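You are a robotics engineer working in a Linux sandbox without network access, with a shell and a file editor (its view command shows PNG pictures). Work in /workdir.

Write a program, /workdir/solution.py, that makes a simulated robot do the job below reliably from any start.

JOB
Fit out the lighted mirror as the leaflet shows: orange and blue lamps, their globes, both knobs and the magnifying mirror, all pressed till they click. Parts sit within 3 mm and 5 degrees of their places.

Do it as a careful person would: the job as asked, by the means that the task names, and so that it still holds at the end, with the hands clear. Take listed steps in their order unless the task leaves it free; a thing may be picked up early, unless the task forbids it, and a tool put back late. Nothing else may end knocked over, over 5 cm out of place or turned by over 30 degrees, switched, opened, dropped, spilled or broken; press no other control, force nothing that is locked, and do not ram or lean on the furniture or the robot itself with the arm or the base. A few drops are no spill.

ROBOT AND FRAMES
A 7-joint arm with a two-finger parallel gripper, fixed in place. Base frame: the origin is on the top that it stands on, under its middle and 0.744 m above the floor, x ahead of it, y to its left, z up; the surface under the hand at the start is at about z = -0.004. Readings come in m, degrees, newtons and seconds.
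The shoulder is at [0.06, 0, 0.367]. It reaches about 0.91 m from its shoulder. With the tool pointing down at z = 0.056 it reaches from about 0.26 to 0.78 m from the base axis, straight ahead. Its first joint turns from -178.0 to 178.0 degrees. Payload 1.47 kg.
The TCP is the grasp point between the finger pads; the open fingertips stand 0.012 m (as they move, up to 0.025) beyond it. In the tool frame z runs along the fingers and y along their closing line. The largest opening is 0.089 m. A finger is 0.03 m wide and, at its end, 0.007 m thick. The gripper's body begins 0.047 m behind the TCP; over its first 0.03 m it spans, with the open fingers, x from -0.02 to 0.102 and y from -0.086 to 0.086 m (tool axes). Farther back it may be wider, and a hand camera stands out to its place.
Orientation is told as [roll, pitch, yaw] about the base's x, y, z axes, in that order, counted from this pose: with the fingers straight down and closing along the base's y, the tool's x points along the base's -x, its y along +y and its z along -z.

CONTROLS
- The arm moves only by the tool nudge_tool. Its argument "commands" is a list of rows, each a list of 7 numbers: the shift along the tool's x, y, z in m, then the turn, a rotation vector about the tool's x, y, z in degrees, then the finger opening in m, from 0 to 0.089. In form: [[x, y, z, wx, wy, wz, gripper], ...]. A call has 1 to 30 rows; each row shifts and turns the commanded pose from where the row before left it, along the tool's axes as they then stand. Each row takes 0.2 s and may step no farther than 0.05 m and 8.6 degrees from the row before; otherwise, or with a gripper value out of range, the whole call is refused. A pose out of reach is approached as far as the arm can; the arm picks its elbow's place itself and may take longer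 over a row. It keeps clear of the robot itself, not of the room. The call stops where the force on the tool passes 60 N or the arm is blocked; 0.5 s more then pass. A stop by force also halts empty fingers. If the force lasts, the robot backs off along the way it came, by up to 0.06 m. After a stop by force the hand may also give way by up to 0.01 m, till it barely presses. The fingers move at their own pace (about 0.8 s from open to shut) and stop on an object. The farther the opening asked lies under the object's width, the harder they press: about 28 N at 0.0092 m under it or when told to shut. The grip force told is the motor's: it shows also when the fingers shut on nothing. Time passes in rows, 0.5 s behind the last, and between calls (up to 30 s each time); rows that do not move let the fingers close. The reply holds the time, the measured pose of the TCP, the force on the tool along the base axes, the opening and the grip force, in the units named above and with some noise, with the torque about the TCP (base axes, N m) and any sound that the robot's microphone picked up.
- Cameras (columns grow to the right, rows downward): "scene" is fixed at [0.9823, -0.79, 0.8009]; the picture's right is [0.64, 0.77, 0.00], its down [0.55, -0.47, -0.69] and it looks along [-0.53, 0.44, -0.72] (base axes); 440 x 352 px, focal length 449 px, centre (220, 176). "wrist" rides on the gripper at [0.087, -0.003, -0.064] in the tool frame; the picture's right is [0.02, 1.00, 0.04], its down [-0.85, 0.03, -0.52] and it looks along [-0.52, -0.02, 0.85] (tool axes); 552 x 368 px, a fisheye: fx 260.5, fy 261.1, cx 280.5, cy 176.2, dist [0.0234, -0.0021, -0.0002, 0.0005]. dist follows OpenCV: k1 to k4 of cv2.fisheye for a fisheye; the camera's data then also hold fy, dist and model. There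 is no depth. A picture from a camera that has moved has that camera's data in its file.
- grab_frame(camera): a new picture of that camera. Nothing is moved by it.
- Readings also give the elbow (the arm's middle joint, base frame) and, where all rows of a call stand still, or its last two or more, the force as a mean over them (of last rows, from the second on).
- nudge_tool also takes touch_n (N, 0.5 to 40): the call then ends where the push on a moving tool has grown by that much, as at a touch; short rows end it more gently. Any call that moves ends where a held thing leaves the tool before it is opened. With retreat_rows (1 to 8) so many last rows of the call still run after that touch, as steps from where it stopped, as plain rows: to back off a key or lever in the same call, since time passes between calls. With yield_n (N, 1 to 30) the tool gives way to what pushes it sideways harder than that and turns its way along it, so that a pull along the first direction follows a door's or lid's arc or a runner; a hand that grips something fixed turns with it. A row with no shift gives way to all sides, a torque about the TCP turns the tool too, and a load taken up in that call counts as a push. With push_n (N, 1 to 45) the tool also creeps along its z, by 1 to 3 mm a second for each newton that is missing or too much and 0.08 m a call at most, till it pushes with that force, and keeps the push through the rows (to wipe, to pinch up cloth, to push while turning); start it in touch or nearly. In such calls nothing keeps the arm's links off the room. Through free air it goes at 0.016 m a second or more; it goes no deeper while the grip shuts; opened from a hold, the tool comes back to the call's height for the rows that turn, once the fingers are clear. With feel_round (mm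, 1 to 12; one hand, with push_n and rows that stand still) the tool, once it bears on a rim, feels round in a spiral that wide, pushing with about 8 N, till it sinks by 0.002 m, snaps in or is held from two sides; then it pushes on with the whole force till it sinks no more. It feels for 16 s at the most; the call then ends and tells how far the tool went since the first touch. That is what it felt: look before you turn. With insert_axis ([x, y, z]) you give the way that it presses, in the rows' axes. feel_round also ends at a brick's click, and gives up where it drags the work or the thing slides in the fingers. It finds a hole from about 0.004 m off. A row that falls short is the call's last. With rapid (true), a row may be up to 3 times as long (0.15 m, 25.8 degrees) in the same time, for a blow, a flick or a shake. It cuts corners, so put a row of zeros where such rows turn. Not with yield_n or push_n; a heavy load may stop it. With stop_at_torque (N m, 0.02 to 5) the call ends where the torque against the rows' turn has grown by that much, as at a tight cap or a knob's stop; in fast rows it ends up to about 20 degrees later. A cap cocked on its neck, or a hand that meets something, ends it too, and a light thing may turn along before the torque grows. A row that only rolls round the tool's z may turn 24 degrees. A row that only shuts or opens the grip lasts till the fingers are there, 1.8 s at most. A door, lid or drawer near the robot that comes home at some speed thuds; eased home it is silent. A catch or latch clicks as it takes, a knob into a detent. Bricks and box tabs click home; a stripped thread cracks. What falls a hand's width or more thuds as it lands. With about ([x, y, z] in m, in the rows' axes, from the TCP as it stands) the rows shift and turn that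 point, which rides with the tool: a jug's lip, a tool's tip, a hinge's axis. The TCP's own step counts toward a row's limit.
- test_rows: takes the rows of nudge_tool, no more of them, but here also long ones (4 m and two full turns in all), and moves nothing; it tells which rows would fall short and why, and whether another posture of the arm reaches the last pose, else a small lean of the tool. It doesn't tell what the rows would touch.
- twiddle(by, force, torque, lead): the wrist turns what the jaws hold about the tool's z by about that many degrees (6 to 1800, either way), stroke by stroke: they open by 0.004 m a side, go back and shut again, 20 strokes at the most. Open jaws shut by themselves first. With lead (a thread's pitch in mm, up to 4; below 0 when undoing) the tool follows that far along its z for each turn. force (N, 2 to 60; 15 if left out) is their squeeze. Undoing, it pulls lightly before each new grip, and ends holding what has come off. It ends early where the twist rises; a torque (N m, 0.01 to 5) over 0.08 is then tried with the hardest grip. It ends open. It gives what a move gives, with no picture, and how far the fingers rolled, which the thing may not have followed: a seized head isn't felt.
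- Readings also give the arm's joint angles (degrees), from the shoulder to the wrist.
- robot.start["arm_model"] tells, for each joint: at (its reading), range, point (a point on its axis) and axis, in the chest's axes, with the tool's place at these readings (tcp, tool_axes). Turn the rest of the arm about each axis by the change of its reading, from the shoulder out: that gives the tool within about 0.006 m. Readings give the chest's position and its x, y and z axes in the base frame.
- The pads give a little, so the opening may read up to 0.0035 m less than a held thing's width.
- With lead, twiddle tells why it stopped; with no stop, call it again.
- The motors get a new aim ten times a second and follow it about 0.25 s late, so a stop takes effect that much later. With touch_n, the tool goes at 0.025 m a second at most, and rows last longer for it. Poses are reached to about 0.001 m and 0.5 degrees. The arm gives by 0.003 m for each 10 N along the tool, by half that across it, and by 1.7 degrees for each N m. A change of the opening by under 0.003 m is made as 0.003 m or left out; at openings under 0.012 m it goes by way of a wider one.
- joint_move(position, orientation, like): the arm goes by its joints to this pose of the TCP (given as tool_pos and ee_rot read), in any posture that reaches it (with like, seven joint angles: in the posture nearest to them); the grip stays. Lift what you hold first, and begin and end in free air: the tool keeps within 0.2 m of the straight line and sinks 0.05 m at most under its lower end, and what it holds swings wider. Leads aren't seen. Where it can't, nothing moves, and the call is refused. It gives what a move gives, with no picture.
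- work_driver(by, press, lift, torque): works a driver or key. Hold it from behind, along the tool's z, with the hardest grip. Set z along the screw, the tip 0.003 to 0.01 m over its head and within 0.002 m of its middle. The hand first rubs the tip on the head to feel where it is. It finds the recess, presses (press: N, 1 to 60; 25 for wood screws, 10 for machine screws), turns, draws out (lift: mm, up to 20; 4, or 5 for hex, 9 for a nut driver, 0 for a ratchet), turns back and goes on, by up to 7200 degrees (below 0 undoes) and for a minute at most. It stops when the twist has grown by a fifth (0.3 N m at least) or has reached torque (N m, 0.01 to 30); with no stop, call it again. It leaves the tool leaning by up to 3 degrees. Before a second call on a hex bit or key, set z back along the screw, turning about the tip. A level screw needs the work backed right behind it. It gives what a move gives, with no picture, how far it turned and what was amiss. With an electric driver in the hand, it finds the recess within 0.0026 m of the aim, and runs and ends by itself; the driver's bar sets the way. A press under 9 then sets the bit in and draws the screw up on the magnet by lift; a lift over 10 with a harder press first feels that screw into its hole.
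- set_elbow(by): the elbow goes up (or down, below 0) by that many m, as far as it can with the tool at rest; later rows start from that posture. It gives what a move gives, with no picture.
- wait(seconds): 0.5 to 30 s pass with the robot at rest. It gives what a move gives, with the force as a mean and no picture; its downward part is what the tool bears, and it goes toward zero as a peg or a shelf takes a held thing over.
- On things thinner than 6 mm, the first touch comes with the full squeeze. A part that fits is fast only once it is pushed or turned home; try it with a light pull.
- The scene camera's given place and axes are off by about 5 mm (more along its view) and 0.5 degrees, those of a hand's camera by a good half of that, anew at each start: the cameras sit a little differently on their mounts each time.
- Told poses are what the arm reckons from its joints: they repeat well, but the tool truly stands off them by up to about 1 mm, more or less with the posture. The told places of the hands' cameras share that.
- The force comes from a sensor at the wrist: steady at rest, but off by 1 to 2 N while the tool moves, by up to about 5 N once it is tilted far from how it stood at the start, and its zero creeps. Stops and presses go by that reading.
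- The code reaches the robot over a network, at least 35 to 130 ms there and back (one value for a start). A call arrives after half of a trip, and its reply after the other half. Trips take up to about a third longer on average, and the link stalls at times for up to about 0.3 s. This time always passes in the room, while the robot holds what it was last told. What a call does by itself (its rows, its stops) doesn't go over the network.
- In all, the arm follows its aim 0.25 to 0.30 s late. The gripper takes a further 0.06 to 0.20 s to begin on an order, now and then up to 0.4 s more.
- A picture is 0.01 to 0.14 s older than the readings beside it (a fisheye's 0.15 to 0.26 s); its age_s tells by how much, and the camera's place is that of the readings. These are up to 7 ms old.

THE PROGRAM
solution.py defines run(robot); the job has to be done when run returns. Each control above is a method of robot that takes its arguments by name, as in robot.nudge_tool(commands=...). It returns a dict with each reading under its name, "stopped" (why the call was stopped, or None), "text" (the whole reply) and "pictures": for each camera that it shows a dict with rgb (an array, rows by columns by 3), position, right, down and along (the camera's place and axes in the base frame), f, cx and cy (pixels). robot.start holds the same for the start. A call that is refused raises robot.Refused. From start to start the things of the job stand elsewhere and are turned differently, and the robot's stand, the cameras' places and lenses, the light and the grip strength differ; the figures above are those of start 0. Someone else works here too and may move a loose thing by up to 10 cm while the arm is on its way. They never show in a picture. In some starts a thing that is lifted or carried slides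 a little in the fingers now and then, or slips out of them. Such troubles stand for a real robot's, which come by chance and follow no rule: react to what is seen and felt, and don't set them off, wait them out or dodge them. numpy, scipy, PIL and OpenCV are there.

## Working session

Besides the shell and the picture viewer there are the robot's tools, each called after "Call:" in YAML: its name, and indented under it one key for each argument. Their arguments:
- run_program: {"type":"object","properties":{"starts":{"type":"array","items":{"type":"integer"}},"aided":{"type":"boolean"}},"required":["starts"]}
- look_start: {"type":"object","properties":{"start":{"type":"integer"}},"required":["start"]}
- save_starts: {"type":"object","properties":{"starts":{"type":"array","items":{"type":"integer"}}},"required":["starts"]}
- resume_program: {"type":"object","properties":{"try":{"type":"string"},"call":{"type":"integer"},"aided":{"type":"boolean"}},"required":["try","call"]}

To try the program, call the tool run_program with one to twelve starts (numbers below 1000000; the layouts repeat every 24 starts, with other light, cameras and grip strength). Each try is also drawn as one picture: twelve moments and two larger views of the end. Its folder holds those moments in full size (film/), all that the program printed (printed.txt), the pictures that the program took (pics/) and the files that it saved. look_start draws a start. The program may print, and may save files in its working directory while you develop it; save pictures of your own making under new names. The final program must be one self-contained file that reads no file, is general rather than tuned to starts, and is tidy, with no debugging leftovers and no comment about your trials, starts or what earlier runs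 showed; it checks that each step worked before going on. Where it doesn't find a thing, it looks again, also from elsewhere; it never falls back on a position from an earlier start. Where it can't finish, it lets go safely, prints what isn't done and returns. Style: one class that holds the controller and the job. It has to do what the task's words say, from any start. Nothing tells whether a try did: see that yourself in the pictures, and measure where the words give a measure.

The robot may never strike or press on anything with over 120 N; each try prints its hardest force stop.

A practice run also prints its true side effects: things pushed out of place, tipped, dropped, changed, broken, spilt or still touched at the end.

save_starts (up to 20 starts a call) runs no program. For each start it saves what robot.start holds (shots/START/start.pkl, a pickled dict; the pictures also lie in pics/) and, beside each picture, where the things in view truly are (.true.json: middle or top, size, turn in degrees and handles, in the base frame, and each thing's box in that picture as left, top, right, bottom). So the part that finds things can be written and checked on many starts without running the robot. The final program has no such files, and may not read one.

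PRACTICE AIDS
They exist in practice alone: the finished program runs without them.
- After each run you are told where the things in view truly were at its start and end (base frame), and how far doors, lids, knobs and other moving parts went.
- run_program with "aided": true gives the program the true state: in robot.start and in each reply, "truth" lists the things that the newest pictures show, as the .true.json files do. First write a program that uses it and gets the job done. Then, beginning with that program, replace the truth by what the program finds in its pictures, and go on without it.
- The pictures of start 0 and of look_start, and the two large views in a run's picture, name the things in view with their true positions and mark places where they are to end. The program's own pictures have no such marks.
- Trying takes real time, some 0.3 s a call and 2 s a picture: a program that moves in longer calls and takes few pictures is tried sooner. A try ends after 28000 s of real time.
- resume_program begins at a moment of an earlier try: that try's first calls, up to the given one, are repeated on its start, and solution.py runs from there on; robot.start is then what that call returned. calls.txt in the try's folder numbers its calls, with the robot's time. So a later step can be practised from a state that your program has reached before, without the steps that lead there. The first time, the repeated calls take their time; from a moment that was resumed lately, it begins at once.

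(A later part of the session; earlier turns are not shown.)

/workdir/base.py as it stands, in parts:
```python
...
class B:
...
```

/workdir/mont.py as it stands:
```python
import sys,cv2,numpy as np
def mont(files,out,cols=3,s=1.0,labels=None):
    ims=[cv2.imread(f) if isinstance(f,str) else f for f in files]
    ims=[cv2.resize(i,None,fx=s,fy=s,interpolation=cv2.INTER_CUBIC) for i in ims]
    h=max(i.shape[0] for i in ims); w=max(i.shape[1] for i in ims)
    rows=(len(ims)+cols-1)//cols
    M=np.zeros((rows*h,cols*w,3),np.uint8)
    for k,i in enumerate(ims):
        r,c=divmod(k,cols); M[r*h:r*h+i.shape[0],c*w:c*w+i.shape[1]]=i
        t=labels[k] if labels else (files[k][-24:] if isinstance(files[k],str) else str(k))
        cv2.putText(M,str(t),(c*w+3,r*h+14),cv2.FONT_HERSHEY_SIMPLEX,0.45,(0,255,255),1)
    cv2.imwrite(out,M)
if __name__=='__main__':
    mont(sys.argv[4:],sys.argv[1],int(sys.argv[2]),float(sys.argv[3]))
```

Call:
run_program:
  starts: [0,1,3,5,8,9,12,13,15,18,22,23]
  aided: true

```text
start 0: the program ran to its end; ended at 65 s after 53 calls; force stops 0; side effects: none; picture: runs/008_start0/film.png
truly, at the start (base frame, m): mirror frame middle [0.489, -0.277, 0.022], turned 97.0 degrees; warm lamp middle [0.4, 0.088, 0.003], turned 161.0 degrees; lamp globe middle [0.641, -0.569, 0.025], turned -23.0 degrees; cool lamp middle [0.348, 0.087, 0.003], turned 11.0 degrees; lamp globe middle [0.642, -0.51, 0.025], turned -94.0 degrees; warm lamp middle [0.469, -0.111, 0.011], turned 85.0 degrees; lamp globe middle [0.354, -0.654, 0.014], turned 177.0 degrees; cool lamp middle [0.389, 0.06, 0.003], turned 104.0 degrees; lamp globe middle [0.398, -0.478, 0.025], turned 18.0 degrees; cool lamp middle [0.516, -0.094, 0.011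], turned 179.0 degrees; lamp globe middle [0.228, -0.569, 0.017], turned 171.0 degrees; warm lamp middle [0.584, 0.034, 0.011], turned 84.0 degrees; lamp globe middle [0.483, -0.486, 0.025], turned -150.0 degrees; cool lamp middle [0.457, 0.1, 0.003], turned 141.0 degrees; lamp globe middle [0.327, -0.226, 0.025], turned 118.0 degrees; warm lamp middle [0.419, 0.011, 0.011], turned 148.0 degrees
truly, at the end (base frame, m): mirror frame middle [0.489, -0.277, 0.022], turned 97.0 degrees; warm lamp middle [0.4, 0.088, 0.003], turned 161.0 degrees; lamp globe middle [0.641, -0.569, 0.025], turned -23.0 degrees; cool lamp middle [0.348, 0.087, 0.003], turned 11.0 degrees; lamp globe middle [0.642, -0.51, 0.025], turned -94.0 degrees; warm lamp middle [0.469, -0.111, 0.011], turned 85.0 degrees; lamp globe middle [0.354, -0.654, 0.014], turned 177.0 degrees; cool lamp middle [0.389, 0.06, 0.003], turned 104.0 degrees; lamp globe middle [0.398, -0.478, 0.025], turned 18.0 degrees; cool lamp middle [0.516, -0.094, 0.011], turned 179.0 degrees; lamp globe middle [0.228, -0.569, 0.017], turned 171.0 degrees; warm lamp middle [0.584, 0.034, 0.011], turned 84.0 degrees; lamp globe middle [0.483, -0.486, 0.025], turned -150.0 degrees; cool lamp middle [0.457, 0.1, 0.003], turned 141.0 degrees; lamp globe middle [0.327, -0.226, 0.025], turned 118.0 degrees; warm lamp middle [0.419, 0.011, 0.011], turned 148.0 degrees
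no p2
73.12451195716858

start 1: the program ran to its end; ended at 60 s after 53 calls; force stops 0; side effects: none; picture: runs/008_start1/film.png
truly, at the start (base frame, m): mirror frame middle [0.509, -0.262, 0.024], turned 92.0 degrees; warm lamp middle [0.456, 0.036, 0.012], turned -125.0 degrees; lamp globe middle [0.645, -0.584, 0.027], turned -131.0 degrees; cool lamp middle [0.496, -0.041, 0.012], turned 95.0 degrees; lamp globe middle [0.638, -0.486, 0.027], turned -45.0 degrees; warm lamp middle [0.456, -0.089, 0.012], turned 173.0 degrees; lamp globe middle [0.373, -0.468, 0.027], turned 61.0 degrees; cool lamp middle [0.514, 0.116, 0.004], turned -3.0 degrees; lamp globe middle [0.42, -0.585, 0.027], turned -129.0 degrees; cool lamp middle [0.631, -0.008, 0.012], turned 128.0 degrees; lamp globe middle [0.351, -0.63, 0.019], turned -140.0 degrees; warm lamp middle [0.345, -0.08, 0.012], turned 83.0 degrees; lamp globe middle [0.352, -0.221, 0.027], turned 117.0 degrees; cool lamp middle [0.559, 0.065, 0.012], turned 36.0 degrees; lamp globe middle [0.35, -0.372, 0.027], turned 3.0 degrees; warm lamp middle [0.563, 0.023, 0.012], turned 42.0 degrees
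truly, at the end (base frame, m): mirror frame middle [0.509, -0.262, 0.024], turned 92.0 degrees; warm lamp middle [0.456, 0.036, 0.012], turned -125.0 degrees; lamp globe middle [0.645, -0.584, 0.027], turned -131.0 degrees; cool lamp middle [0.496, -0.041, 0.012], turned 95.0 degrees; lamp globe middle [0.638, -0.486, 0.027], turned -45.0 degrees; warm lamp middle [0.456, -0.089, 0.012], turned 173.0 degrees; lamp globe middle [0.373, -0.468, 0.027], turned 61.0 degrees; cool lamp middle [0.514, 0.116, 0.004], turned -3.0 degrees; lamp globe middle [0.42, -0.585, 0.027], turned -129.0 degrees; cool lamp middle [0.631, -0.008, 0.012], turned 128.0 degrees; lamp globe middle [0.351, -0.63, 0.019], turned -140.0 degrees; warm lamp middle [0.345, -0.08, 0.012], turned 83.0 degrees; lamp globe middle [0.352, -0.221, 0.027], turned 117.0 degrees; cool lamp middle [0.559, 0.065, 0.012], turned 36.0 degrees; lamp globe middle [0.35, -0.372, 0.027], turned 3.0 degrees; warm lamp middle [0.563, 0.023, 0.012], turned 42.0 degrees
no p2
76.2672746181488

start 3: the program ran to its end; ended at 62 s after 53 calls; force stops 0; side effects: none; picture: runs/008_start3/film.png
truly, at the start (base frame, m): mirror frame middle [0.471, -0.354, 0.018], turned 95.0 degrees; warm lamp middle [0.292, -0.15, 0.007], turned -176.0 degrees; lamp globe middle [0.394, -0.658, 0.021], turned 104.0 degrees; cool lamp middle [0.54, 0.095, -0.001], turned -28.0 degrees; lamp globe middle [0.577, -0.657, 0.021], turned 36.0 degrees; warm lamp middle [0.447, -0.173, 0.007], turned 174.0 degrees; lamp globe middle [0.412, -0.598, 0.021], turned 81.0 degrees; cool lamp middle [0.558, 0.008, 0.002], turned 143.0 degrees; lamp globe middle [0.581, -0.523, 0.021], turned 137.0 degrees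; cool lamp middle [0.46, 0.044, -0.001], turned 129.0 degrees; lamp globe middle [0.37, -0.565, 0.021], turned -62.0 degrees; warm lamp middle [0.467, -0.053, 0.007], turned 81.0 degrees; lamp globe middle [0.304, -0.381, 0.021], turned 59.0 degrees; cool lamp middle [0.53, -0.123, 0.007], turned 97.0 degrees; lamp globe middle [0.346, -0.641, 0.021], turned -92.0 degrees; warm lamp middle [0.391, 0.024, -0.001], turned -176.0 degrees
truly, at the end (base frame, m): mirror frame middle [0.471, -0.354, 0.018], turned 95.0 degrees; warm lamp middle [0.292, -0.15, 0.007], turned -176.0 degrees; lamp globe middle [0.394, -0.658, 0.021], turned 104.0 degrees; cool lamp middle [0.54, 0.095, -0.001], turned -28.0 degrees; lamp globe middle [0.577, -0.657, 0.021], turned 36.0 degrees; warm lamp middle [0.447, -0.173, 0.007], turned 174.0 degrees; lamp globe middle [0.412, -0.598, 0.021], turned 81.0 degrees; cool lamp middle [0.558, 0.008, 0.002], turned 143.0 degrees; lamp globe middle [0.581, -0.523, 0.021], turned 137.0 degrees; cool lamp middle [0.46, 0.044, -0.001], turned 129.0 degrees; lamp globe middle [0.37, -0.565, 0.021], turned -62.0 degrees; warm lamp middle [0.467, -0.053, 0.007], turned 81.0 degrees; lamp globe middle [0.304, -0.381, 0.021], turned 59.0 degrees; cool lamp middle [0.53, -0.123, 0.007], turned 97.0 degrees; lamp globe middle [0.346, -0.641, 0.021], turned -92.0 degrees; warm lamp middle [0.391, 0.024, -0.001], turned -176.0 degrees
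no p2
64.55683064460754

start 5: the program ran to its end; ended at 66 s after 56 calls; force stops 0; side effects: none; picture: runs/008_start5/film.png
truly, at the start (base frame, m): mirror frame middle [0.493, -0.375, 0.021], turned 87.0 degrees; warm lamp middle [0.412, -0.053, 0.01], turned -50.0 degrees; lamp globe middle [0.573, -0.66, 0.024], turned -169.0 degrees; cool lamp middle [0.399, -0.177, 0.01], turned -127.0 degrees; lamp globe middle [0.353, -0.654, 0.024], turned 18.0 degrees; warm lamp middle [0.464, -0.08, 0.01], turned 86.0 degrees; lamp globe middle [0.479, -0.712, 0.024], turned 80.0 degrees; cool lamp middle [0.547, -0.012, 0.002], turned -1.0 degrees; lamp globe middle [0.49, -0.659, 0.024], turned 24.0 degrees; cool lamp middle [0.596, -0.078, 0.01], turned 64.0 degrees; lamp globe middle [0.353, -0.547, 0.024], turned -54.0 degrees; warm lamp middle [0.358, -0.182, 0.01], turned 141.0 degrees; lamp globe middle [0.192, -0.707, 0.016], turned 15.0 degrees; cool lamp middle [0.57, -0.211, 0.01], turned -68.0 degrees; lamp globe middle [0.227, -0.618, 0.016], turned -178.0 degrees; warm lamp middle [0.618, 0.007, 0.002], turned 48.0 degrees
truly, at the end (base frame, m): mirror frame middle [0.493, -0.375, 0.021], turned 87.0 degrees; warm lamp middle [0.412, -0.053, 0.01], turned -50.0 degrees; lamp globe middle [0.573, -0.66, 0.024], turned -169.0 degrees; cool lamp middle [0.399, -0.177, 0.01], turned -127.0 degrees; lamp globe middle [0.353, -0.654, 0.024], turned 18.0 degrees; warm lamp middle [0.464, -0.08, 0.01], turned 86.0 degrees; lamp globe middle [0.479, -0.712, 0.024], turned 80.0 degrees; cool lamp middle [0.547, -0.012, 0.002], turned -1.0 degrees; lamp globe middle [0.49, -0.659, 0.024], turned 24.0 degrees; cool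 lamp middle [0.596, -0.078, 0.01], turned 64.0 degrees; lamp globe middle [0.353, -0.547, 0.024], turned -54.0 degrees; warm lamp middle [0.358, -0.182, 0.01], turned 141.0 degrees; lamp globe middle [0.192, -0.707, 0.016], turned 15.0 degrees; cool lamp middle [0.57, -0.211, 0.01], turned -68.0 degrees; lamp globe middle [0.227, -0.618, 0.016], turned -178.0 degrees; warm lamp middle [0.618, 0.007, 0.002], turned 48.0 degrees
74.17992067337036

start 8: the program ran to its end; ended at 56 s after 53 calls; force stops 0; side effects: none; picture: runs/008_start8/film.png
truly, at the start (base frame, m): mirror frame middle [0.406, -0.394, 0.025], turned 90.0 degrees; warm lamp middle [0.312, -0.084, 0.013], turned 30.0 degrees; lamp globe middle [0.338, -0.726, 0.028], turned 45.0 degrees; cool lamp middle [0.329, -0.216, 0.013], turned 111.0 degrees; lamp globe middle [0.509, -0.615, 0.028], turned 14.0 degrees; warm lamp middle [0.571, -0.142, 0.013], turned 108.0 degrees; lamp globe middle [0.487, -0.684, 0.028], turned 162.0 degrees; cool lamp middle [0.526, 0.009, 0.005], turned 151.0 degrees; lamp globe middle [0.392, -0.604, 0.028], turned -51.0 degrees; cool lamp middle [0.374, -0.012, 0.005], turned 106.0 degrees; lamp globe middle [0.104, -0.632, 0.02], turned -78.0 degrees; warm lamp middle [0.399, -0.173, 0.013], turned 18.0 degrees; lamp globe middle [0.326, -0.65, 0.028], turned -21.0 degrees; cool lamp middle [0.506, -0.038, 0.005], turned 79.0 degrees; lamp globe middle [0.255, -0.729, 0.028], turned -156.0 degrees; warm lamp middle [0.276, -0.211, 0.013], turned 131.0 degrees
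truly, at the end (base frame, m): mirror frame middle [0.406, -0.394, 0.025], turned 90.0 degrees; warm lamp middle [0.312, -0.084, 0.013], turned 30.0 degrees; lamp globe middle [0.338, -0.726, 0.028], turned 45.0 degrees; cool lamp middle [0.329, -0.216, 0.013], turned 111.0 degrees; lamp globe middle [0.509, -0.615, 0.028], turned 14.0 degrees; warm lamp middle [0.571, -0.142, 0.013], turned 108.0 degrees; lamp globe middle [0.487, -0.684, 0.028], turned 162.0 degrees; cool lamp middle [0.526, 0.009, 0.005], turned 151.0 degrees; lamp globe middle [0.392, -0.604, 0.028], turned -51.0 degrees; cool lamp middle [0.374, -0.012, 0.005], turned 106.0 degrees; lamp globe middle [0.104, -0.632, 0.02], turned -78.0 degrees; warm lamp middle [0.399, -0.173, 0.013], turned 18.0 degrees; lamp globe middle [0.326, -0.65, 0.028], turned -21.0 degrees; cool lamp middle [0.506, -0.038, 0.005], turned 79.0 degrees; lamp globe middle [0.255, -0.729, 0.028], turned -156.0 degrees; warm lamp middle [0.276, -0.211, 0.013], turned 131.0 degrees
no p2
57.469533920288086

start 9: the program ran to its end; ended at 56 s after 53 calls; force stops 0; side effects: none; picture: runs/008_start9/film.png
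truly, at the start (base frame, m): mirror frame middle [0.375, -0.394, 0.025], turned 87.0 degrees; warm lamp middle [0.278, -0.174, 0.014], turned -169.0 degrees; lamp globe middle [0.269, -0.553, 0.028], turned 89.0 degrees; cool lamp middle [0.462, -0.2, 0.014], turned 118.0 degrees; lamp globe middle [0.485, -0.589, 0.028], turned 27.0 degrees; warm lamp middle [0.367, -0.225, 0.014], turned 73.0 degrees; lamp globe middle [0.402, -0.65, 0.028], turned 102.0 degrees; cool lamp middle [0.351, -0.118, 0.014], turned 79.0 degrees; lamp globe middle [0.406, -0.58, 0.028], turned -50.0 degrees; cool lamp middle [0.235, -0.039, 0.007], turned 84.0 degrees; lamp globe middle [0.12, -0.67, 0.02], turned -77.0 degrees; warm lamp middle [0.3, -0.092, 0.014], turned 172.0 degrees; lamp globe middle [0.334, -0.583, 0.028], turned 56.0 degrees; cool lamp middle [0.293, -0.129, 0.014], turned 82.0 degrees; lamp globe middle [0.315, -0.739, 0.02], turned -171.0 degrees; warm lamp middle [0.531, -0.127, 0.011], turned 25.0 degrees
truly, at the end (base frame, m): mirror frame middle [0.375, -0.394, 0.025], turned 87.0 degrees; warm lamp middle [0.278, -0.174, 0.014], turned -169.0 degrees; lamp globe middle [0.269, -0.553, 0.028], turned 89.0 degrees; cool lamp middle [0.462, -0.2, 0.014], turned 118.0 degrees; lamp globe middle [0.485, -0.589, 0.028], turned 27.0 degrees; warm lamp middle [0.367, -0.225, 0.014], turned 73.0 degrees; lamp globe middle [0.402, -0.65, 0.028], turned 102.0 degrees; cool lamp middle [0.351, -0.118, 0.014], turned 79.0 degrees; lamp globe middle [0.406, -0.58, 0.028], turned -50.0 degrees; cool lamp middle [0.235, -0.039, 0.007], turned 84.0 degrees; lamp globe middle [0.12, -0.67, 0.02], turned -77.0 degrees; warm lamp middle [0.3, -0.092, 0.014], turned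 172.0 degrees; lamp globe middle [0.334, -0.583, 0.028], turned 56.0 degrees; cool lamp middle [0.293, -0.129, 0.014], turned 82.0 degrees; lamp globe middle [0.315, -0.739, 0.02], turned -171.0 degrees; warm lamp middle [0.531, -0.127, 0.011], turned 25.0 degrees
no p2
67.87665104866028

start 12: the program ran to its end; ended at 60 s after 53 calls; force stops 0; side effects: none; picture: runs/008_start12/film.png
truly, at the start (base frame, m): mirror frame middle [0.389, -0.436, 0.02], turned 79.0 degrees; warm lamp middle [0.533, -0.135, 0.009], turned 16.0 degrees; lamp globe middle [0.506, -0.674, 0.023], turned -122.0 degrees; cool lamp middle [0.393, -0.101, 0.009], turned 100.0 degrees; lamp globe middle [0.421, -0.636, 0.023], turned -5.0 degrees; warm lamp middle [0.26, -0.115, 0.009], turned 119.0 degrees; lamp globe middle [0.276, -0.586, 0.023], turned 133.0 degrees; cool lamp middle [0.522, -0.07, 0.006], turned 64.0 degrees; lamp globe middle [0.229, -0.398, 0.023], turned -88.0 degrees; cool lamp middle [0.309, -0.007, 0.001], turned 57.0 degrees; lamp globe middle [0.312, -0.734, 0.023], turned 135.0 degrees; warm lamp middle [0.349, -0.114, 0.009], turned 70.0 degrees; lamp globe middle [0.354, -0.646, 0.023], turned -166.0 degrees; cool lamp middle [0.269, -0.038, 0.001], turned -84.0 degrees; lamp globe middle [0.117, -0.734, 0.011], turned 123.0 degrees; warm lamp middle [0.486, -0.153, 0.009], turned 128.0 degrees
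truly, at the end (base frame, m): mirror frame middle [0.389, -0.436, 0.02], turned 79.0 degrees; warm lamp middle [0.533, -0.135, 0.009], turned 16.0 degrees; lamp globe middle [0.506, -0.674, 0.023], turned -122.0 degrees; cool lamp middle [0.393, -0.101, 0.009], turned 100.0 degrees; lamp globe middle [0.421, -0.636, 0.023], turned -5.0 degrees; warm lamp middle [0.26, -0.115, 0.009], turned 119.0 degrees; lamp globe middle [0.276, -0.586, 0.023], turned 133.0 degrees; cool lamp middle [0.522, -0.07, 0.006], turned 64.0 degrees; lamp globe middle [0.229, -0.398, 0.023], turned -88.0 degrees; cool lamp middle [0.309, -0.007, 0.001], turned 57.0 degrees; lamp globe middle [0.312, -0.734, 0.023], turned 135.0 degrees; warm lamp middle [0.349, -0.114, 0.009], turned 70.0 degrees; lamp globe middle [0.354, -0.646, 0.023], turned -166.0 degrees; cool lamp middle [0.269, -0.038, 0.001], turned -84.0 degrees; lamp globe middle [0.117, -0.734, 0.011], turned 123.0 degrees; warm lamp middle [0.486, -0.153, 0.009], turned 128.0 degrees
no p2
71.44721007347107

start 13: the program ran to its end; ended at 64 s after 53 calls; force stops 0; side effects: none; picture: runs/008_start13/film.png
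truly, at the start (base frame, m): mirror frame middle [0.493, -0.305, 0.02], turned 107.0 degrees; warm lamp middle [0.584, -0.086, 0.009], turned -17.0 degrees; lamp globe middle [0.615, -0.597, 0.022], turned -42.0 degrees; cool lamp middle [0.466, 0.031, 0.002], turned 17.0 degrees; lamp globe middle [0.628, -0.478, 0.022], turned -88.0 degrees; warm lamp middle [0.509, -0.012, 0.009], turned 141.0 degrees; lamp globe middle [0.538, -0.618, 0.022], turned -66.0 degrees; cool lamp middle [0.564, 0.064, 0.002], turned 21.0 degrees; lamp globe middle [0.302, -0.427, 0.012], turned -79.0 degrees; cool lamp middle [0.58, 0.131, 0.002], turned 92.0 degrees; lamp globe middle [0.27, -0.572, 0.015], turned -99.0 degrees; warm lamp middle [0.629, -0.064, 0.009], turned 145.0 degrees; lamp globe middle [0.429, -0.518, 0.022], turned -171.0 degrees; cool lamp middle [0.396, -0.045, 0.009], turned 72.0 degrees; lamp globe middle [0.362, -0.66, 0.012], turned 65.0 degrees; warm lamp middle [0.459, -0.058, 0.009], turned 103.0 degrees
truly, at the end (base frame, m): mirror frame middle [0.493, -0.305, 0.02], turned 107.0 degrees; warm lamp middle [0.584, -0.086, 0.009], turned -17.0 degrees; lamp globe middle [0.615, -0.597, 0.022], turned -42.0 degrees; cool lamp middle [0.466, 0.031, 0.002], turned 17.0 degrees; lamp globe middle [0.628, -0.478, 0.022], turned -88.0 degrees; warm lamp middle [0.509, -0.012, 0.009], turned 141.0 degrees; lamp globe middle [0.538, -0.618, 0.022], turned -66.0 degrees; cool lamp middle [0.564, 0.064, 0.002], turned 21.0 degrees; lamp globe middle [0.302, -0.427, 0.012], turned -79.0 degrees; cool lamp middle [0.58, 0.131, 0.002], turned 92.0 degrees; lamp globe middle [0.27, -0.572, 0.015], turned -99.0 degrees; warm lamp middle [0.629, -0.064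, 0.009], turned 145.0 degrees; lamp globe middle [0.429, -0.518, 0.022], turned -171.0 degrees; cool lamp middle [0.396, -0.045, 0.009], turned 72.0 degrees; lamp globe middle [0.362, -0.66, 0.012], turned 65.0 degrees; warm lamp middle [0.459, -0.058, 0.009], turned 103.0 degrees
no p2
73.61964225769043

start 15: the program ran to its end; ended at 59 s after 53 calls; force stops 0; side effects: none; picture: runs/008_start15/film.png
truly, at the start (base frame, m): mirror frame middle [0.564, 0.017, 0.022], turned 135.0 degrees; warm lamp middle [0.332, 0.361, 0.004], turned -15.0 degrees; lamp globe middle [0.84, -0.113, 0.025], turned -67.0 degrees; cool lamp middle [0.285, 0.293, 0.004], turned 7.0 degrees; lamp globe middle [0.76, -0.042, 0.025], turned 1.0 degrees; warm lamp middle [0.196, 0.148, 0.004], turned -19.0 degrees; lamp globe middle [0.701, -0.267, 0.025], turned -87.0 degrees; cool lamp middle [0.301, 0.218, 0.011], turned 59.0 degrees; lamp globe middle [0.568, -0.214, 0.025], turned -44.0 degrees; cool lamp middle [0.416, 0.394, 0.004], turned -32.0 degrees; lamp globe middle [0.762, -0.205, 0.025], turned 175.0 degrees; warm lamp middle [0.443, 0.26, 0.011], turned -174.0 degrees; lamp globe middle [0.725, -0.152, 0.025], turned -11.0 degrees; cool lamp middle [0.477, 0.186, 0.011], turned 106.0 degrees; lamp globe middle [0.647, -0.256, 0.025], turned -83.0 degrees; warm lamp middle [0.533, 0.236, 0.011], turned -53.0 degrees
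truly, at the end (base frame, m): mirror frame middle [0.564, 0.017, 0.022], turned 135.0 degrees; warm lamp middle [0.332, 0.361, 0.004], turned -15.0 degrees; lamp globe middle [0.84, -0.113, 0.025], turned -67.0 degrees; cool lamp middle [0.285, 0.293, 0.004], turned 7.0 degrees; lamp globe middle [0.76, -0.042, 0.025], turned 1.0 degrees; warm lamp middle [0.196, 0.148, 0.004], turned -19.0 degrees; lamp globe middle [0.701, -0.267, 0.025], turned -87.0 degrees; cool lamp middle [0.301, 0.218, 0.011], turned 59.0 degrees; lamp globe middle [0.568, -0.214, 0.025], turned -44.0 degrees; cool lamp middle [0.416, 0.394, 0.004], turned -32.0 degrees; lamp globe middle [0.762, -0.205, 0.025], turned 175.0 degrees; warm lamp middle [0.443, 0.26, 0.011], turned -174.0 degrees; lamp globe middle [0.725, -0.152, 0.025], turned -11.0 degrees; cool lamp middle [0.477, 0.186, 0.011], turned 106.0 degrees; lamp globe middle [0.647, -0.256, 0.025], turned -83.0 degrees; warm lamp middle [0.533, 0.236, 0.011], turned -53.0 degrees
no p2
72.41013765335083

start 18: the program ran to its end; ended at 61 s after 53 calls; force stops 0; side effects: none; picture: runs/008_start18/film.png
truly, at the start (base frame, m): mirror frame middle [0.474, -0.294, 0.016], turned 98.0 degrees; warm lamp middle [0.616, -0.065, 0.005], turned -124.0 degrees; lamp globe middle [0.539, -0.617, 0.019], turned 94.0 degrees; cool lamp middle [0.536, -0.038, 0.005], turned -92.0 degrees; lamp globe middle [0.602, -0.538, 0.019], turned 168.0 degrees; warm lamp middle [0.411, 0.093, -0.003], turned -168.0 degrees; lamp globe middle [0.262, -0.609, 0.011], turned 110.0 degrees; cool lamp middle [0.334, -0.096, 0.005], turned 94.0 degrees; lamp globe middle [0.311, -0.294, 0.019], turned 73.0 degrees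; cool lamp middle [0.565, 0.097, -0.003], turned -83.0 degrees; lamp globe middle [0.43, -0.591, 0.019], turned -32.0 degrees; warm lamp middle [0.475, 0.049, -0.003], turned -70.0 degrees; lamp globe middle [0.493, -0.49, 0.019], turned -52.0 degrees; cool lamp middle [0.622, 0.056, -0.003], turned -80.0 degrees; lamp globe middle [0.352, -0.65, 0.008], turned -174.0 degrees; warm lamp middle [0.356, 0.048, -0.003], turned 36.0 degrees
truly, at the end (base frame, m): mirror frame middle [0.474, -0.294, 0.016], turned 98.0 degrees; warm lamp middle [0.616, -0.065, 0.005], turned -124.0 degrees; lamp globe middle [0.539, -0.617, 0.019], turned 94.0 degrees; cool lamp middle [0.536, -0.038, 0.005], turned -92.0 degrees; lamp globe middle [0.602, -0.538, 0.019], turned 168.0 degrees; warm lamp middle [0.411, 0.093, -0.003], turned -168.0 degrees; lamp globe middle [0.262, -0.609, 0.011], turned 110.0 degrees; cool lamp middle [0.334, -0.096, 0.005], turned 94.0 degrees; lamp globe middle [0.311, -0.294, 0.019], turned 73.0 degrees; cool lamp middle [0.565, 0.097, -0.003], turned -83.0 degrees; lamp globe middle [0.43, -0.591, 0.019], turned -32.0 degrees; warm lamp middle [0.475, 0.049, -0.003], turned -70.0 degrees; lamp globe middle [0.493, -0.49, 0.019], turned -52.0 degrees; cool lamp middle [0.622, 0.056, -0.003], turned -80.0 degrees; lamp globe middle [0.352, -0.65, 0.008], turned -174.0 degrees; warm lamp middle [0.356, 0.048, -0.003], turned 36.0 degrees
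no p2
62.30370903015137

start 22: the program crashed; ended at 60 s after 50 calls; force stops 0; side effects: none; picture: runs/008_start22/film.png
truly, at the start (base frame, m): mirror frame middle [0.362, -0.31, 0.019], turned 92.0 degrees; warm lamp middle [0.51, -0.148, 0.006], turned 13.0 degrees; lamp globe middle [0.495, -0.584, 0.022], turned -165.0 degrees; cool lamp middle [0.449, 0.088, 0.0], turned 81.0 degrees; lamp globe middle [0.498, -0.51, 0.022], turned -122.0 degrees; warm lamp middle [0.285, -0.044, 0.008], turned 110.0 degrees; lamp globe middle [0.412, -0.743, 0.011], turned 49.0 degrees; cool lamp middle [0.197, -0.073, 0.008], turned 175.0 degrees; lamp globe middle [0.166, -0.631, 0.014], turned -176.0 degrees; cool lamp middle [0.43, -0.047, 0.008], turned 168.0 degrees; lamp globe middle [0.208, -0.377, 0.022], turned -12.0 degrees; warm lamp middle [0.313, 0.008, 0.0], turned 66.0 degrees; lamp globe middle [0.228, -0.584, 0.022], turned -34.0 degrees; cool lamp middle [0.334, -0.135, 0.008], turned -1.0 degrees; lamp globe middle [0.248, -0.704, 0.011], turned -8.0 degrees; warm lamp middle [0.193, 0.04, 0.0], turned 135.0 degrees
truly, at the end (base frame, m): mirror frame middle [0.362, -0.31, 0.019], turned 92.0 degrees; warm lamp middle [0.51, -0.148, 0.006], turned 13.0 degrees; lamp globe middle [0.495, -0.584, 0.022], turned -165.0 degrees; cool lamp middle [0.449, 0.088, 0.0], turned 81.0 degrees; lamp globe middle [0.498, -0.51, 0.022], turned -122.0 degrees; warm lamp middle [0.285, -0.044, 0.008], turned 110.0 degrees; lamp globe middle [0.412, -0.743, 0.011], turned 49.0 degrees; cool lamp middle [0.197, -0.073, 0.008], turned 175.0 degrees; lamp globe middle [0.166, -0.631, 0.014], turned -176.0 degrees; cool lamp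 middle [0.43, -0.047, 0.008], turned 168.0 degrees; lamp globe middle [0.208, -0.377, 0.022], turned -12.0 degrees; warm lamp middle [0.313, 0.008, 0.0], turned 66.0 degrees; lamp globe middle [0.228, -0.584, 0.022], turned -34.0 degrees; cool lamp middle [0.334, -0.135, 0.008], turned -1.0 degrees; lamp globe middle [0.248, -0.704, 0.011], turned -8.0 degrees; warm lamp middle [0.193, 0.04, 0.0], turned 135.0 degrees
Traceback (most recent call last):
  File "solution.py", line 103, in run
    for i,(u,v) in enumerate(((-.27,-.08),(-.28,.12),(.27,.1),(.27,-.07))): look(f'p{i}',C+F@[u,v,0],.3,30 if i==1 else 0,20)
                                                                            ~~~~^^^^^^^^^^^^^^^^^^^^^^^^^^^^^^^^^^^^^^^^^^^^^
  File "solution.py", line 100, in look
    if jm(T-R@(cam+d*np.array([-.34,0,.94])),R): return snap(name)
       ~~^^^^^^^^^^^^^^^^^^^^^^^^^^^^^^^^^^^^^^
  File "solution.py", line 84, in jm
    b.jm(p,R,q); return True
    ~~~~^^^^^^^
  File "solution.py", line 71, in jm
    return s.take(s.r.joint_move(position=[float(x) for x in p],orientation=[float(x) for x in e],**k))
                  ~~~~~~~~~~~~~~^^^^^^^^^^^^^^^^^^^^^^^^^^^^^^^^^^^^^^^^^^^^^^^^^^^^^^^^^^^^^^^^^^^^^^
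Refused: it found no way there; nothing moved

start 23: the program ran to its end; ended at 58 s after 53 calls; force stops 0; side effects: none; picture: runs/008_start23/film.png
truly, at the start (base frame, m): mirror frame middle [0.466, -0.359, 0.02], turned 91.0 degrees; warm lamp middle [0.361, -0.076, 0.009], turned 116.0 degrees; lamp globe middle [0.143, -0.685, 0.011], turned 72.0 degrees; cool lamp middle [0.369, -0.148, 0.009], turned 80.0 degrees; lamp globe middle [0.305, -0.669, 0.023], turned 43.0 degrees; warm lamp middle [0.326, -0.163, 0.009], turned -159.0 degrees; lamp globe middle [0.497, -0.652, 0.023], turned 1.0 degrees; cool lamp middle [0.631, 0.025, 0.001], turned 74.0 degrees; lamp globe middle [0.435, -0.566, 0.023], turned 137.0 degrees; cool lamp middle [0.488, 0.007, 0.001], turned 123.0 degrees; lamp globe middle [0.274, -0.466, 0.023], turned 75.0 degrees; warm lamp middle [0.355, -0.006, 0.001], turned 101.0 degrees; lamp globe middle [0.413, -0.643, 0.023], turned 20.0 degrees; cool lamp middle [0.57, -0.097, 0.009], turned -123.0 degrees; lamp globe middle [0.175, -0.652, 0.015], turned -157.0 degrees; warm lamp middle [0.568, 0.005, 0.001], turned 105.0 degrees
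truly, at the end (base frame, m): mirror frame middle [0.466, -0.359, 0.02], turned 91.0 degrees; warm lamp middle [0.361, -0.076, 0.009], turned 116.0 degrees; lamp globe middle [0.143, -0.685, 0.011], turned 72.0 degrees; cool lamp middle [0.369, -0.148, 0.009], turned 80.0 degrees; lamp globe middle [0.305, -0.669, 0.023], turned 43.0 degrees; warm lamp middle [0.326, -0.163, 0.009], turned -159.0 degrees; lamp globe middle [0.497, -0.652, 0.023], turned 1.0 degrees; cool lamp middle [0.631, 0.025, 0.001], turned 74.0 degrees; lamp globe middle [0.435, -0.566, 0.023], turned 137.0 degrees; cool lamp middle [0.488, 0.007, 0.001], turned 123.0 degrees; lamp globe middle [0.274, -0.466, 0.023], turned 75.0 degrees; warm lamp middle [0.355, -0.006, 0.001], turned 101.0 degrees; lamp globe middle [0.413, -0.643, 0.023], turned 20.0 degrees; cool lamp middle [0.57, -0.097, 0.009], turned -123.0 degrees; lamp globe middle [0.175, -0.652, 0.015], turned -157.0 degrees; warm lamp middle [0.568, 0.005, 0.001], turned 105.0 degrees
no p2
64.14957523345947
```

```bash
cd /workdir
python3 mont.py v/a.png 3 1 runs/008_start13/{o,s00,s10,s20,c0,c1,p0,p1,p3}.png
```

```text
(no output)
```

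View /workdir/v/a.png

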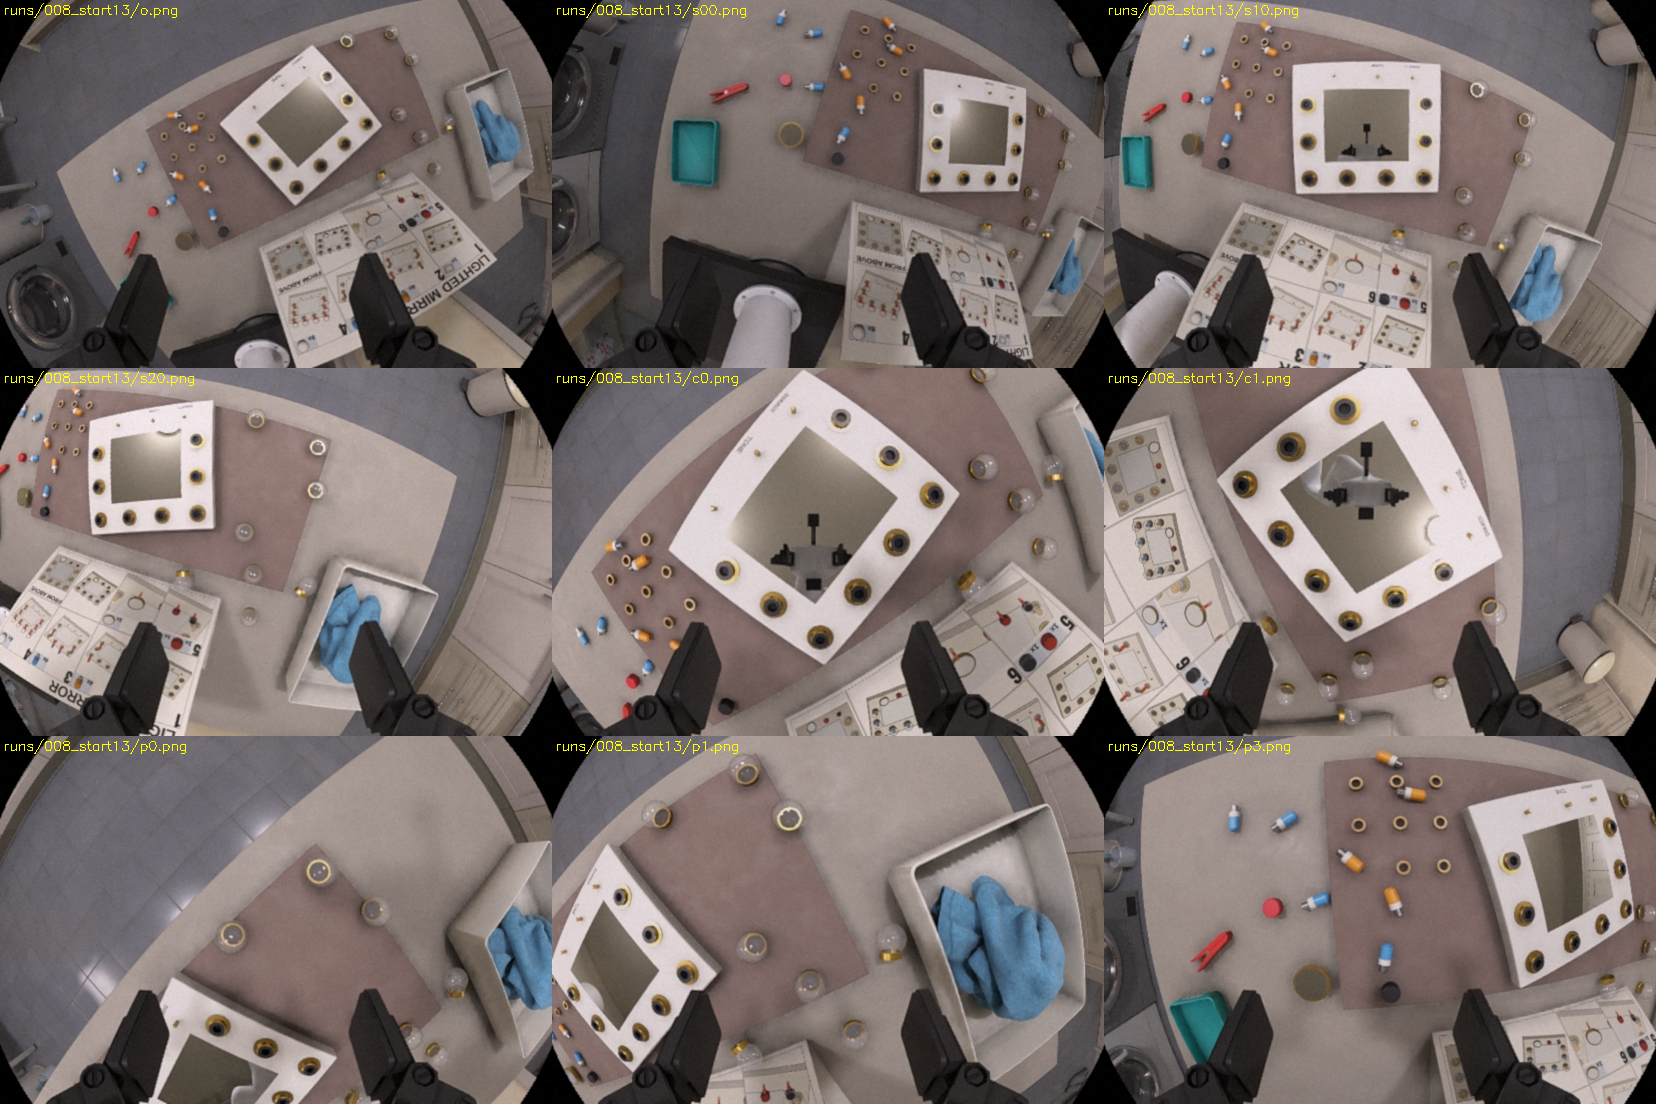

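```bash
cd /workdir; cat > vis.py <<'E'
import pickle,numpy as np,cv2,os
from types import SimpleNamespace as NS
from scipy.spatial.transform import Rotation as Rot
from mont import mont
def load(f):
    c=pickle.load(open(f,'rb'))
    return NS(rgb=c['rgb'],pos=np.array(c['position']),axes=Rot.from_matrix(np.array([c['right'],c['down'],c['along']]).T).as_matrix(),f=np.array([c['f'],c['fy']]),c=np.array([c['cx'],c['cy']])-.5,dist=c['dist'],p=c['p'],R=c['R'],truth=c.get('truth'),raw=c)
def project(s,P):
    d=(P-s.pos)@s.axes; r=np.hypot(d[...,0],d[...,1])+1e-12; t=np.arctan2(r,d[...,2])
    t=t*np.polyval([*s.dist[::-1],1],t*t)
    return s.c+s.f*d[...,:2]*(t/r)[...,None]
def sample(im,uv,inter=cv2.INTER_LINEAR): return cv2.remap(im,uv.astype('f4'),None,inter)
def zoom(s,P,half=.035,n=140):
    P=np.array(P); z=P-s.pos; z/=np.linalg.norm(z); x=np.cross(s.axes[:,1],z); x/=np.linalg.norm(x); y=np.cross(z,x)
    g=np.linspace(-half,half,n); A,B=np.meshgrid(g,g)
    return sample(s.rgb[...,::-1].copy(),project(s,P+A[...,None]*x+B[...,None]*y),cv2.INTER_CUBIC)
E
python3 -c "
from vis import *
ims=[];lab=[]
for st in (0,5,8,12,13,18,22,23):
    T=[t for t in pickle.load(open(f'runs/008_start{st}/start.pkl','rb'))['truth'] if 'globe' in t['name']]
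    T.sort(key=lambda t:t['centre'][2])
    for t in T[:3]+T[-1:]:
        for n in ('s20','p0','p1'):
            ims.append(zoom(load(f'runs/008_start{st}/{n}.pkl'),t['centre'])); lab.append(f'{st} {n}')
mont(ims,'v/a.png',12,1,lab)
"
```

```text
(no output)
```

View /workdir/v/a.png

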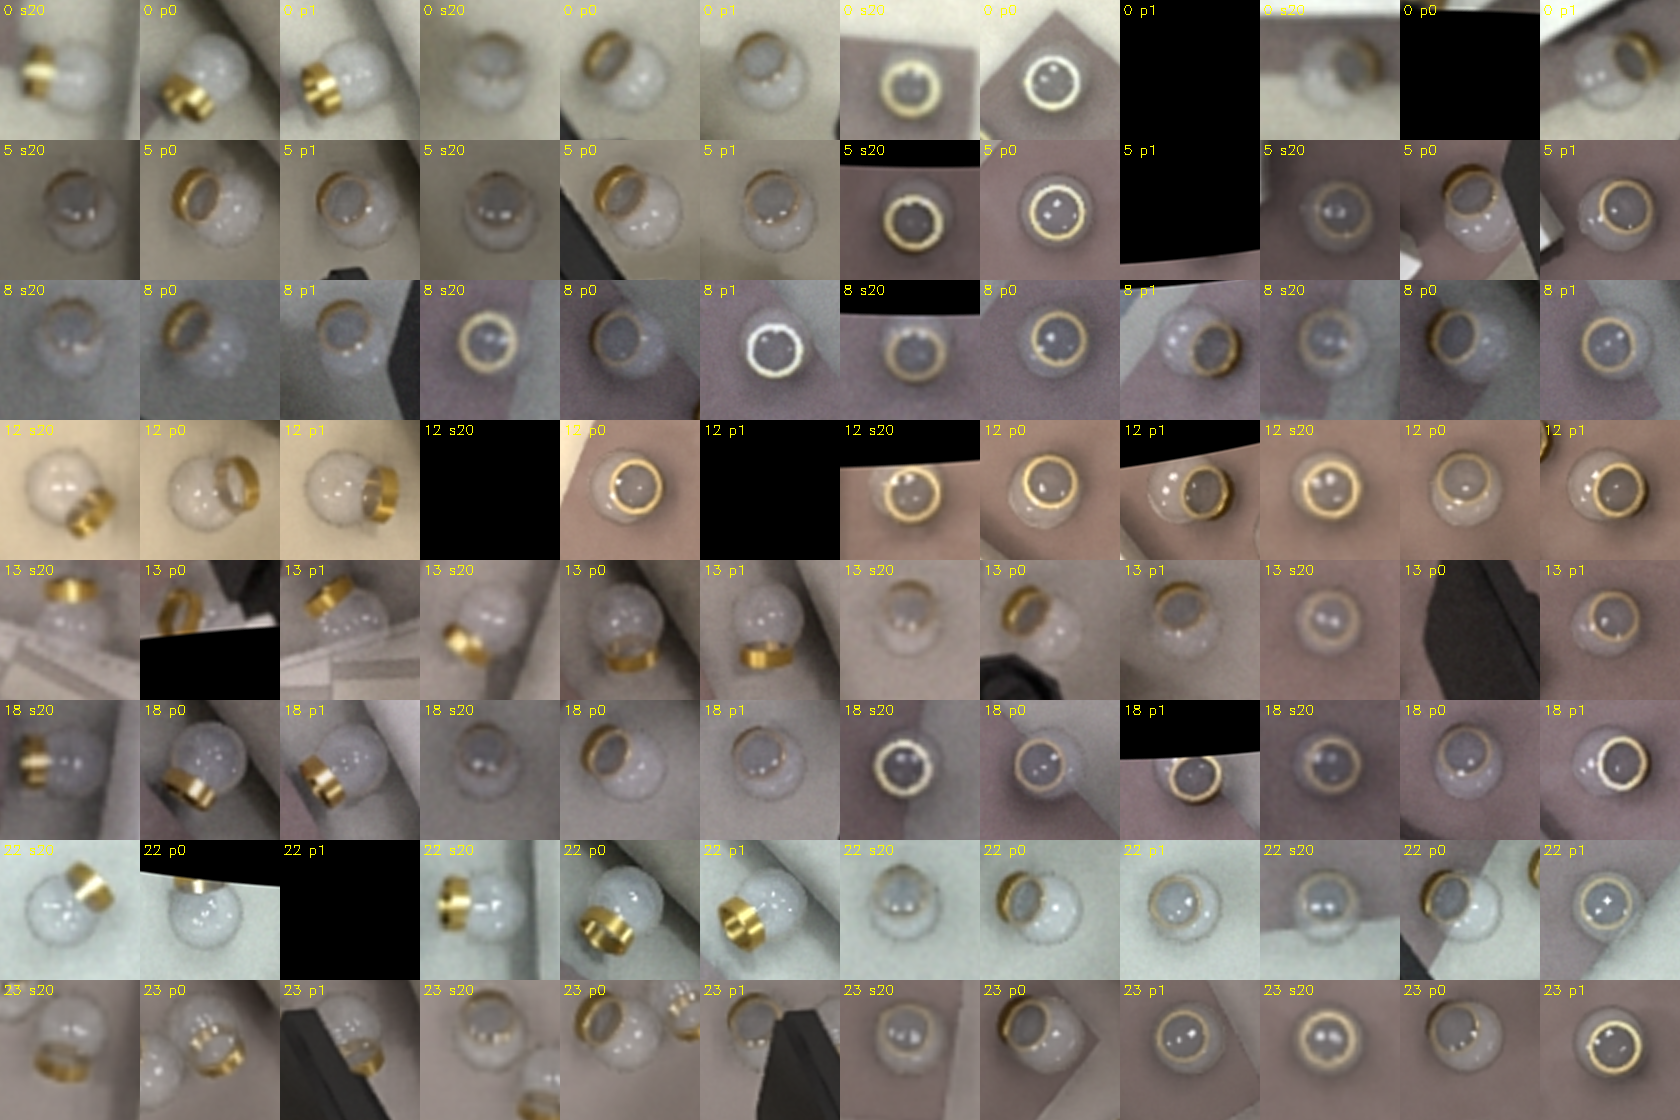

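```bash
cd /workdir; python3 -c "
from vis import *
L=lambda n:load(f'runs/{n}.pkl')
def crop(n,x,y,h=45): return cv2.resize(L(n).rgb[max(0,y-h):y+h,max(0,x-h):x+h,::-1],None,fx=4.5*45/h,fy=4.5*45/h,interpolation=cv2.INTER_CUBIC)
ims=[crop('004_start0/a4',312,46),crop('004_start0/a4',320,180),crop('004_start0/a5',482,85),crop('004_start0/a5',221,195,22),
crop('004_start0/a2',365,100),crop('004_start0/a1',420,46),crop('004_start0/a2',240,140),crop('004_start0/a2',350,202),
crop('004_start0/a1',46,80,50),crop('004_start0/a3',75,95),crop('005_start0/a11',265,100),crop('004_start0/a6',178,92)]
mont(ims,'v/a.png',4,1)
"
```

```text
(no output)
```

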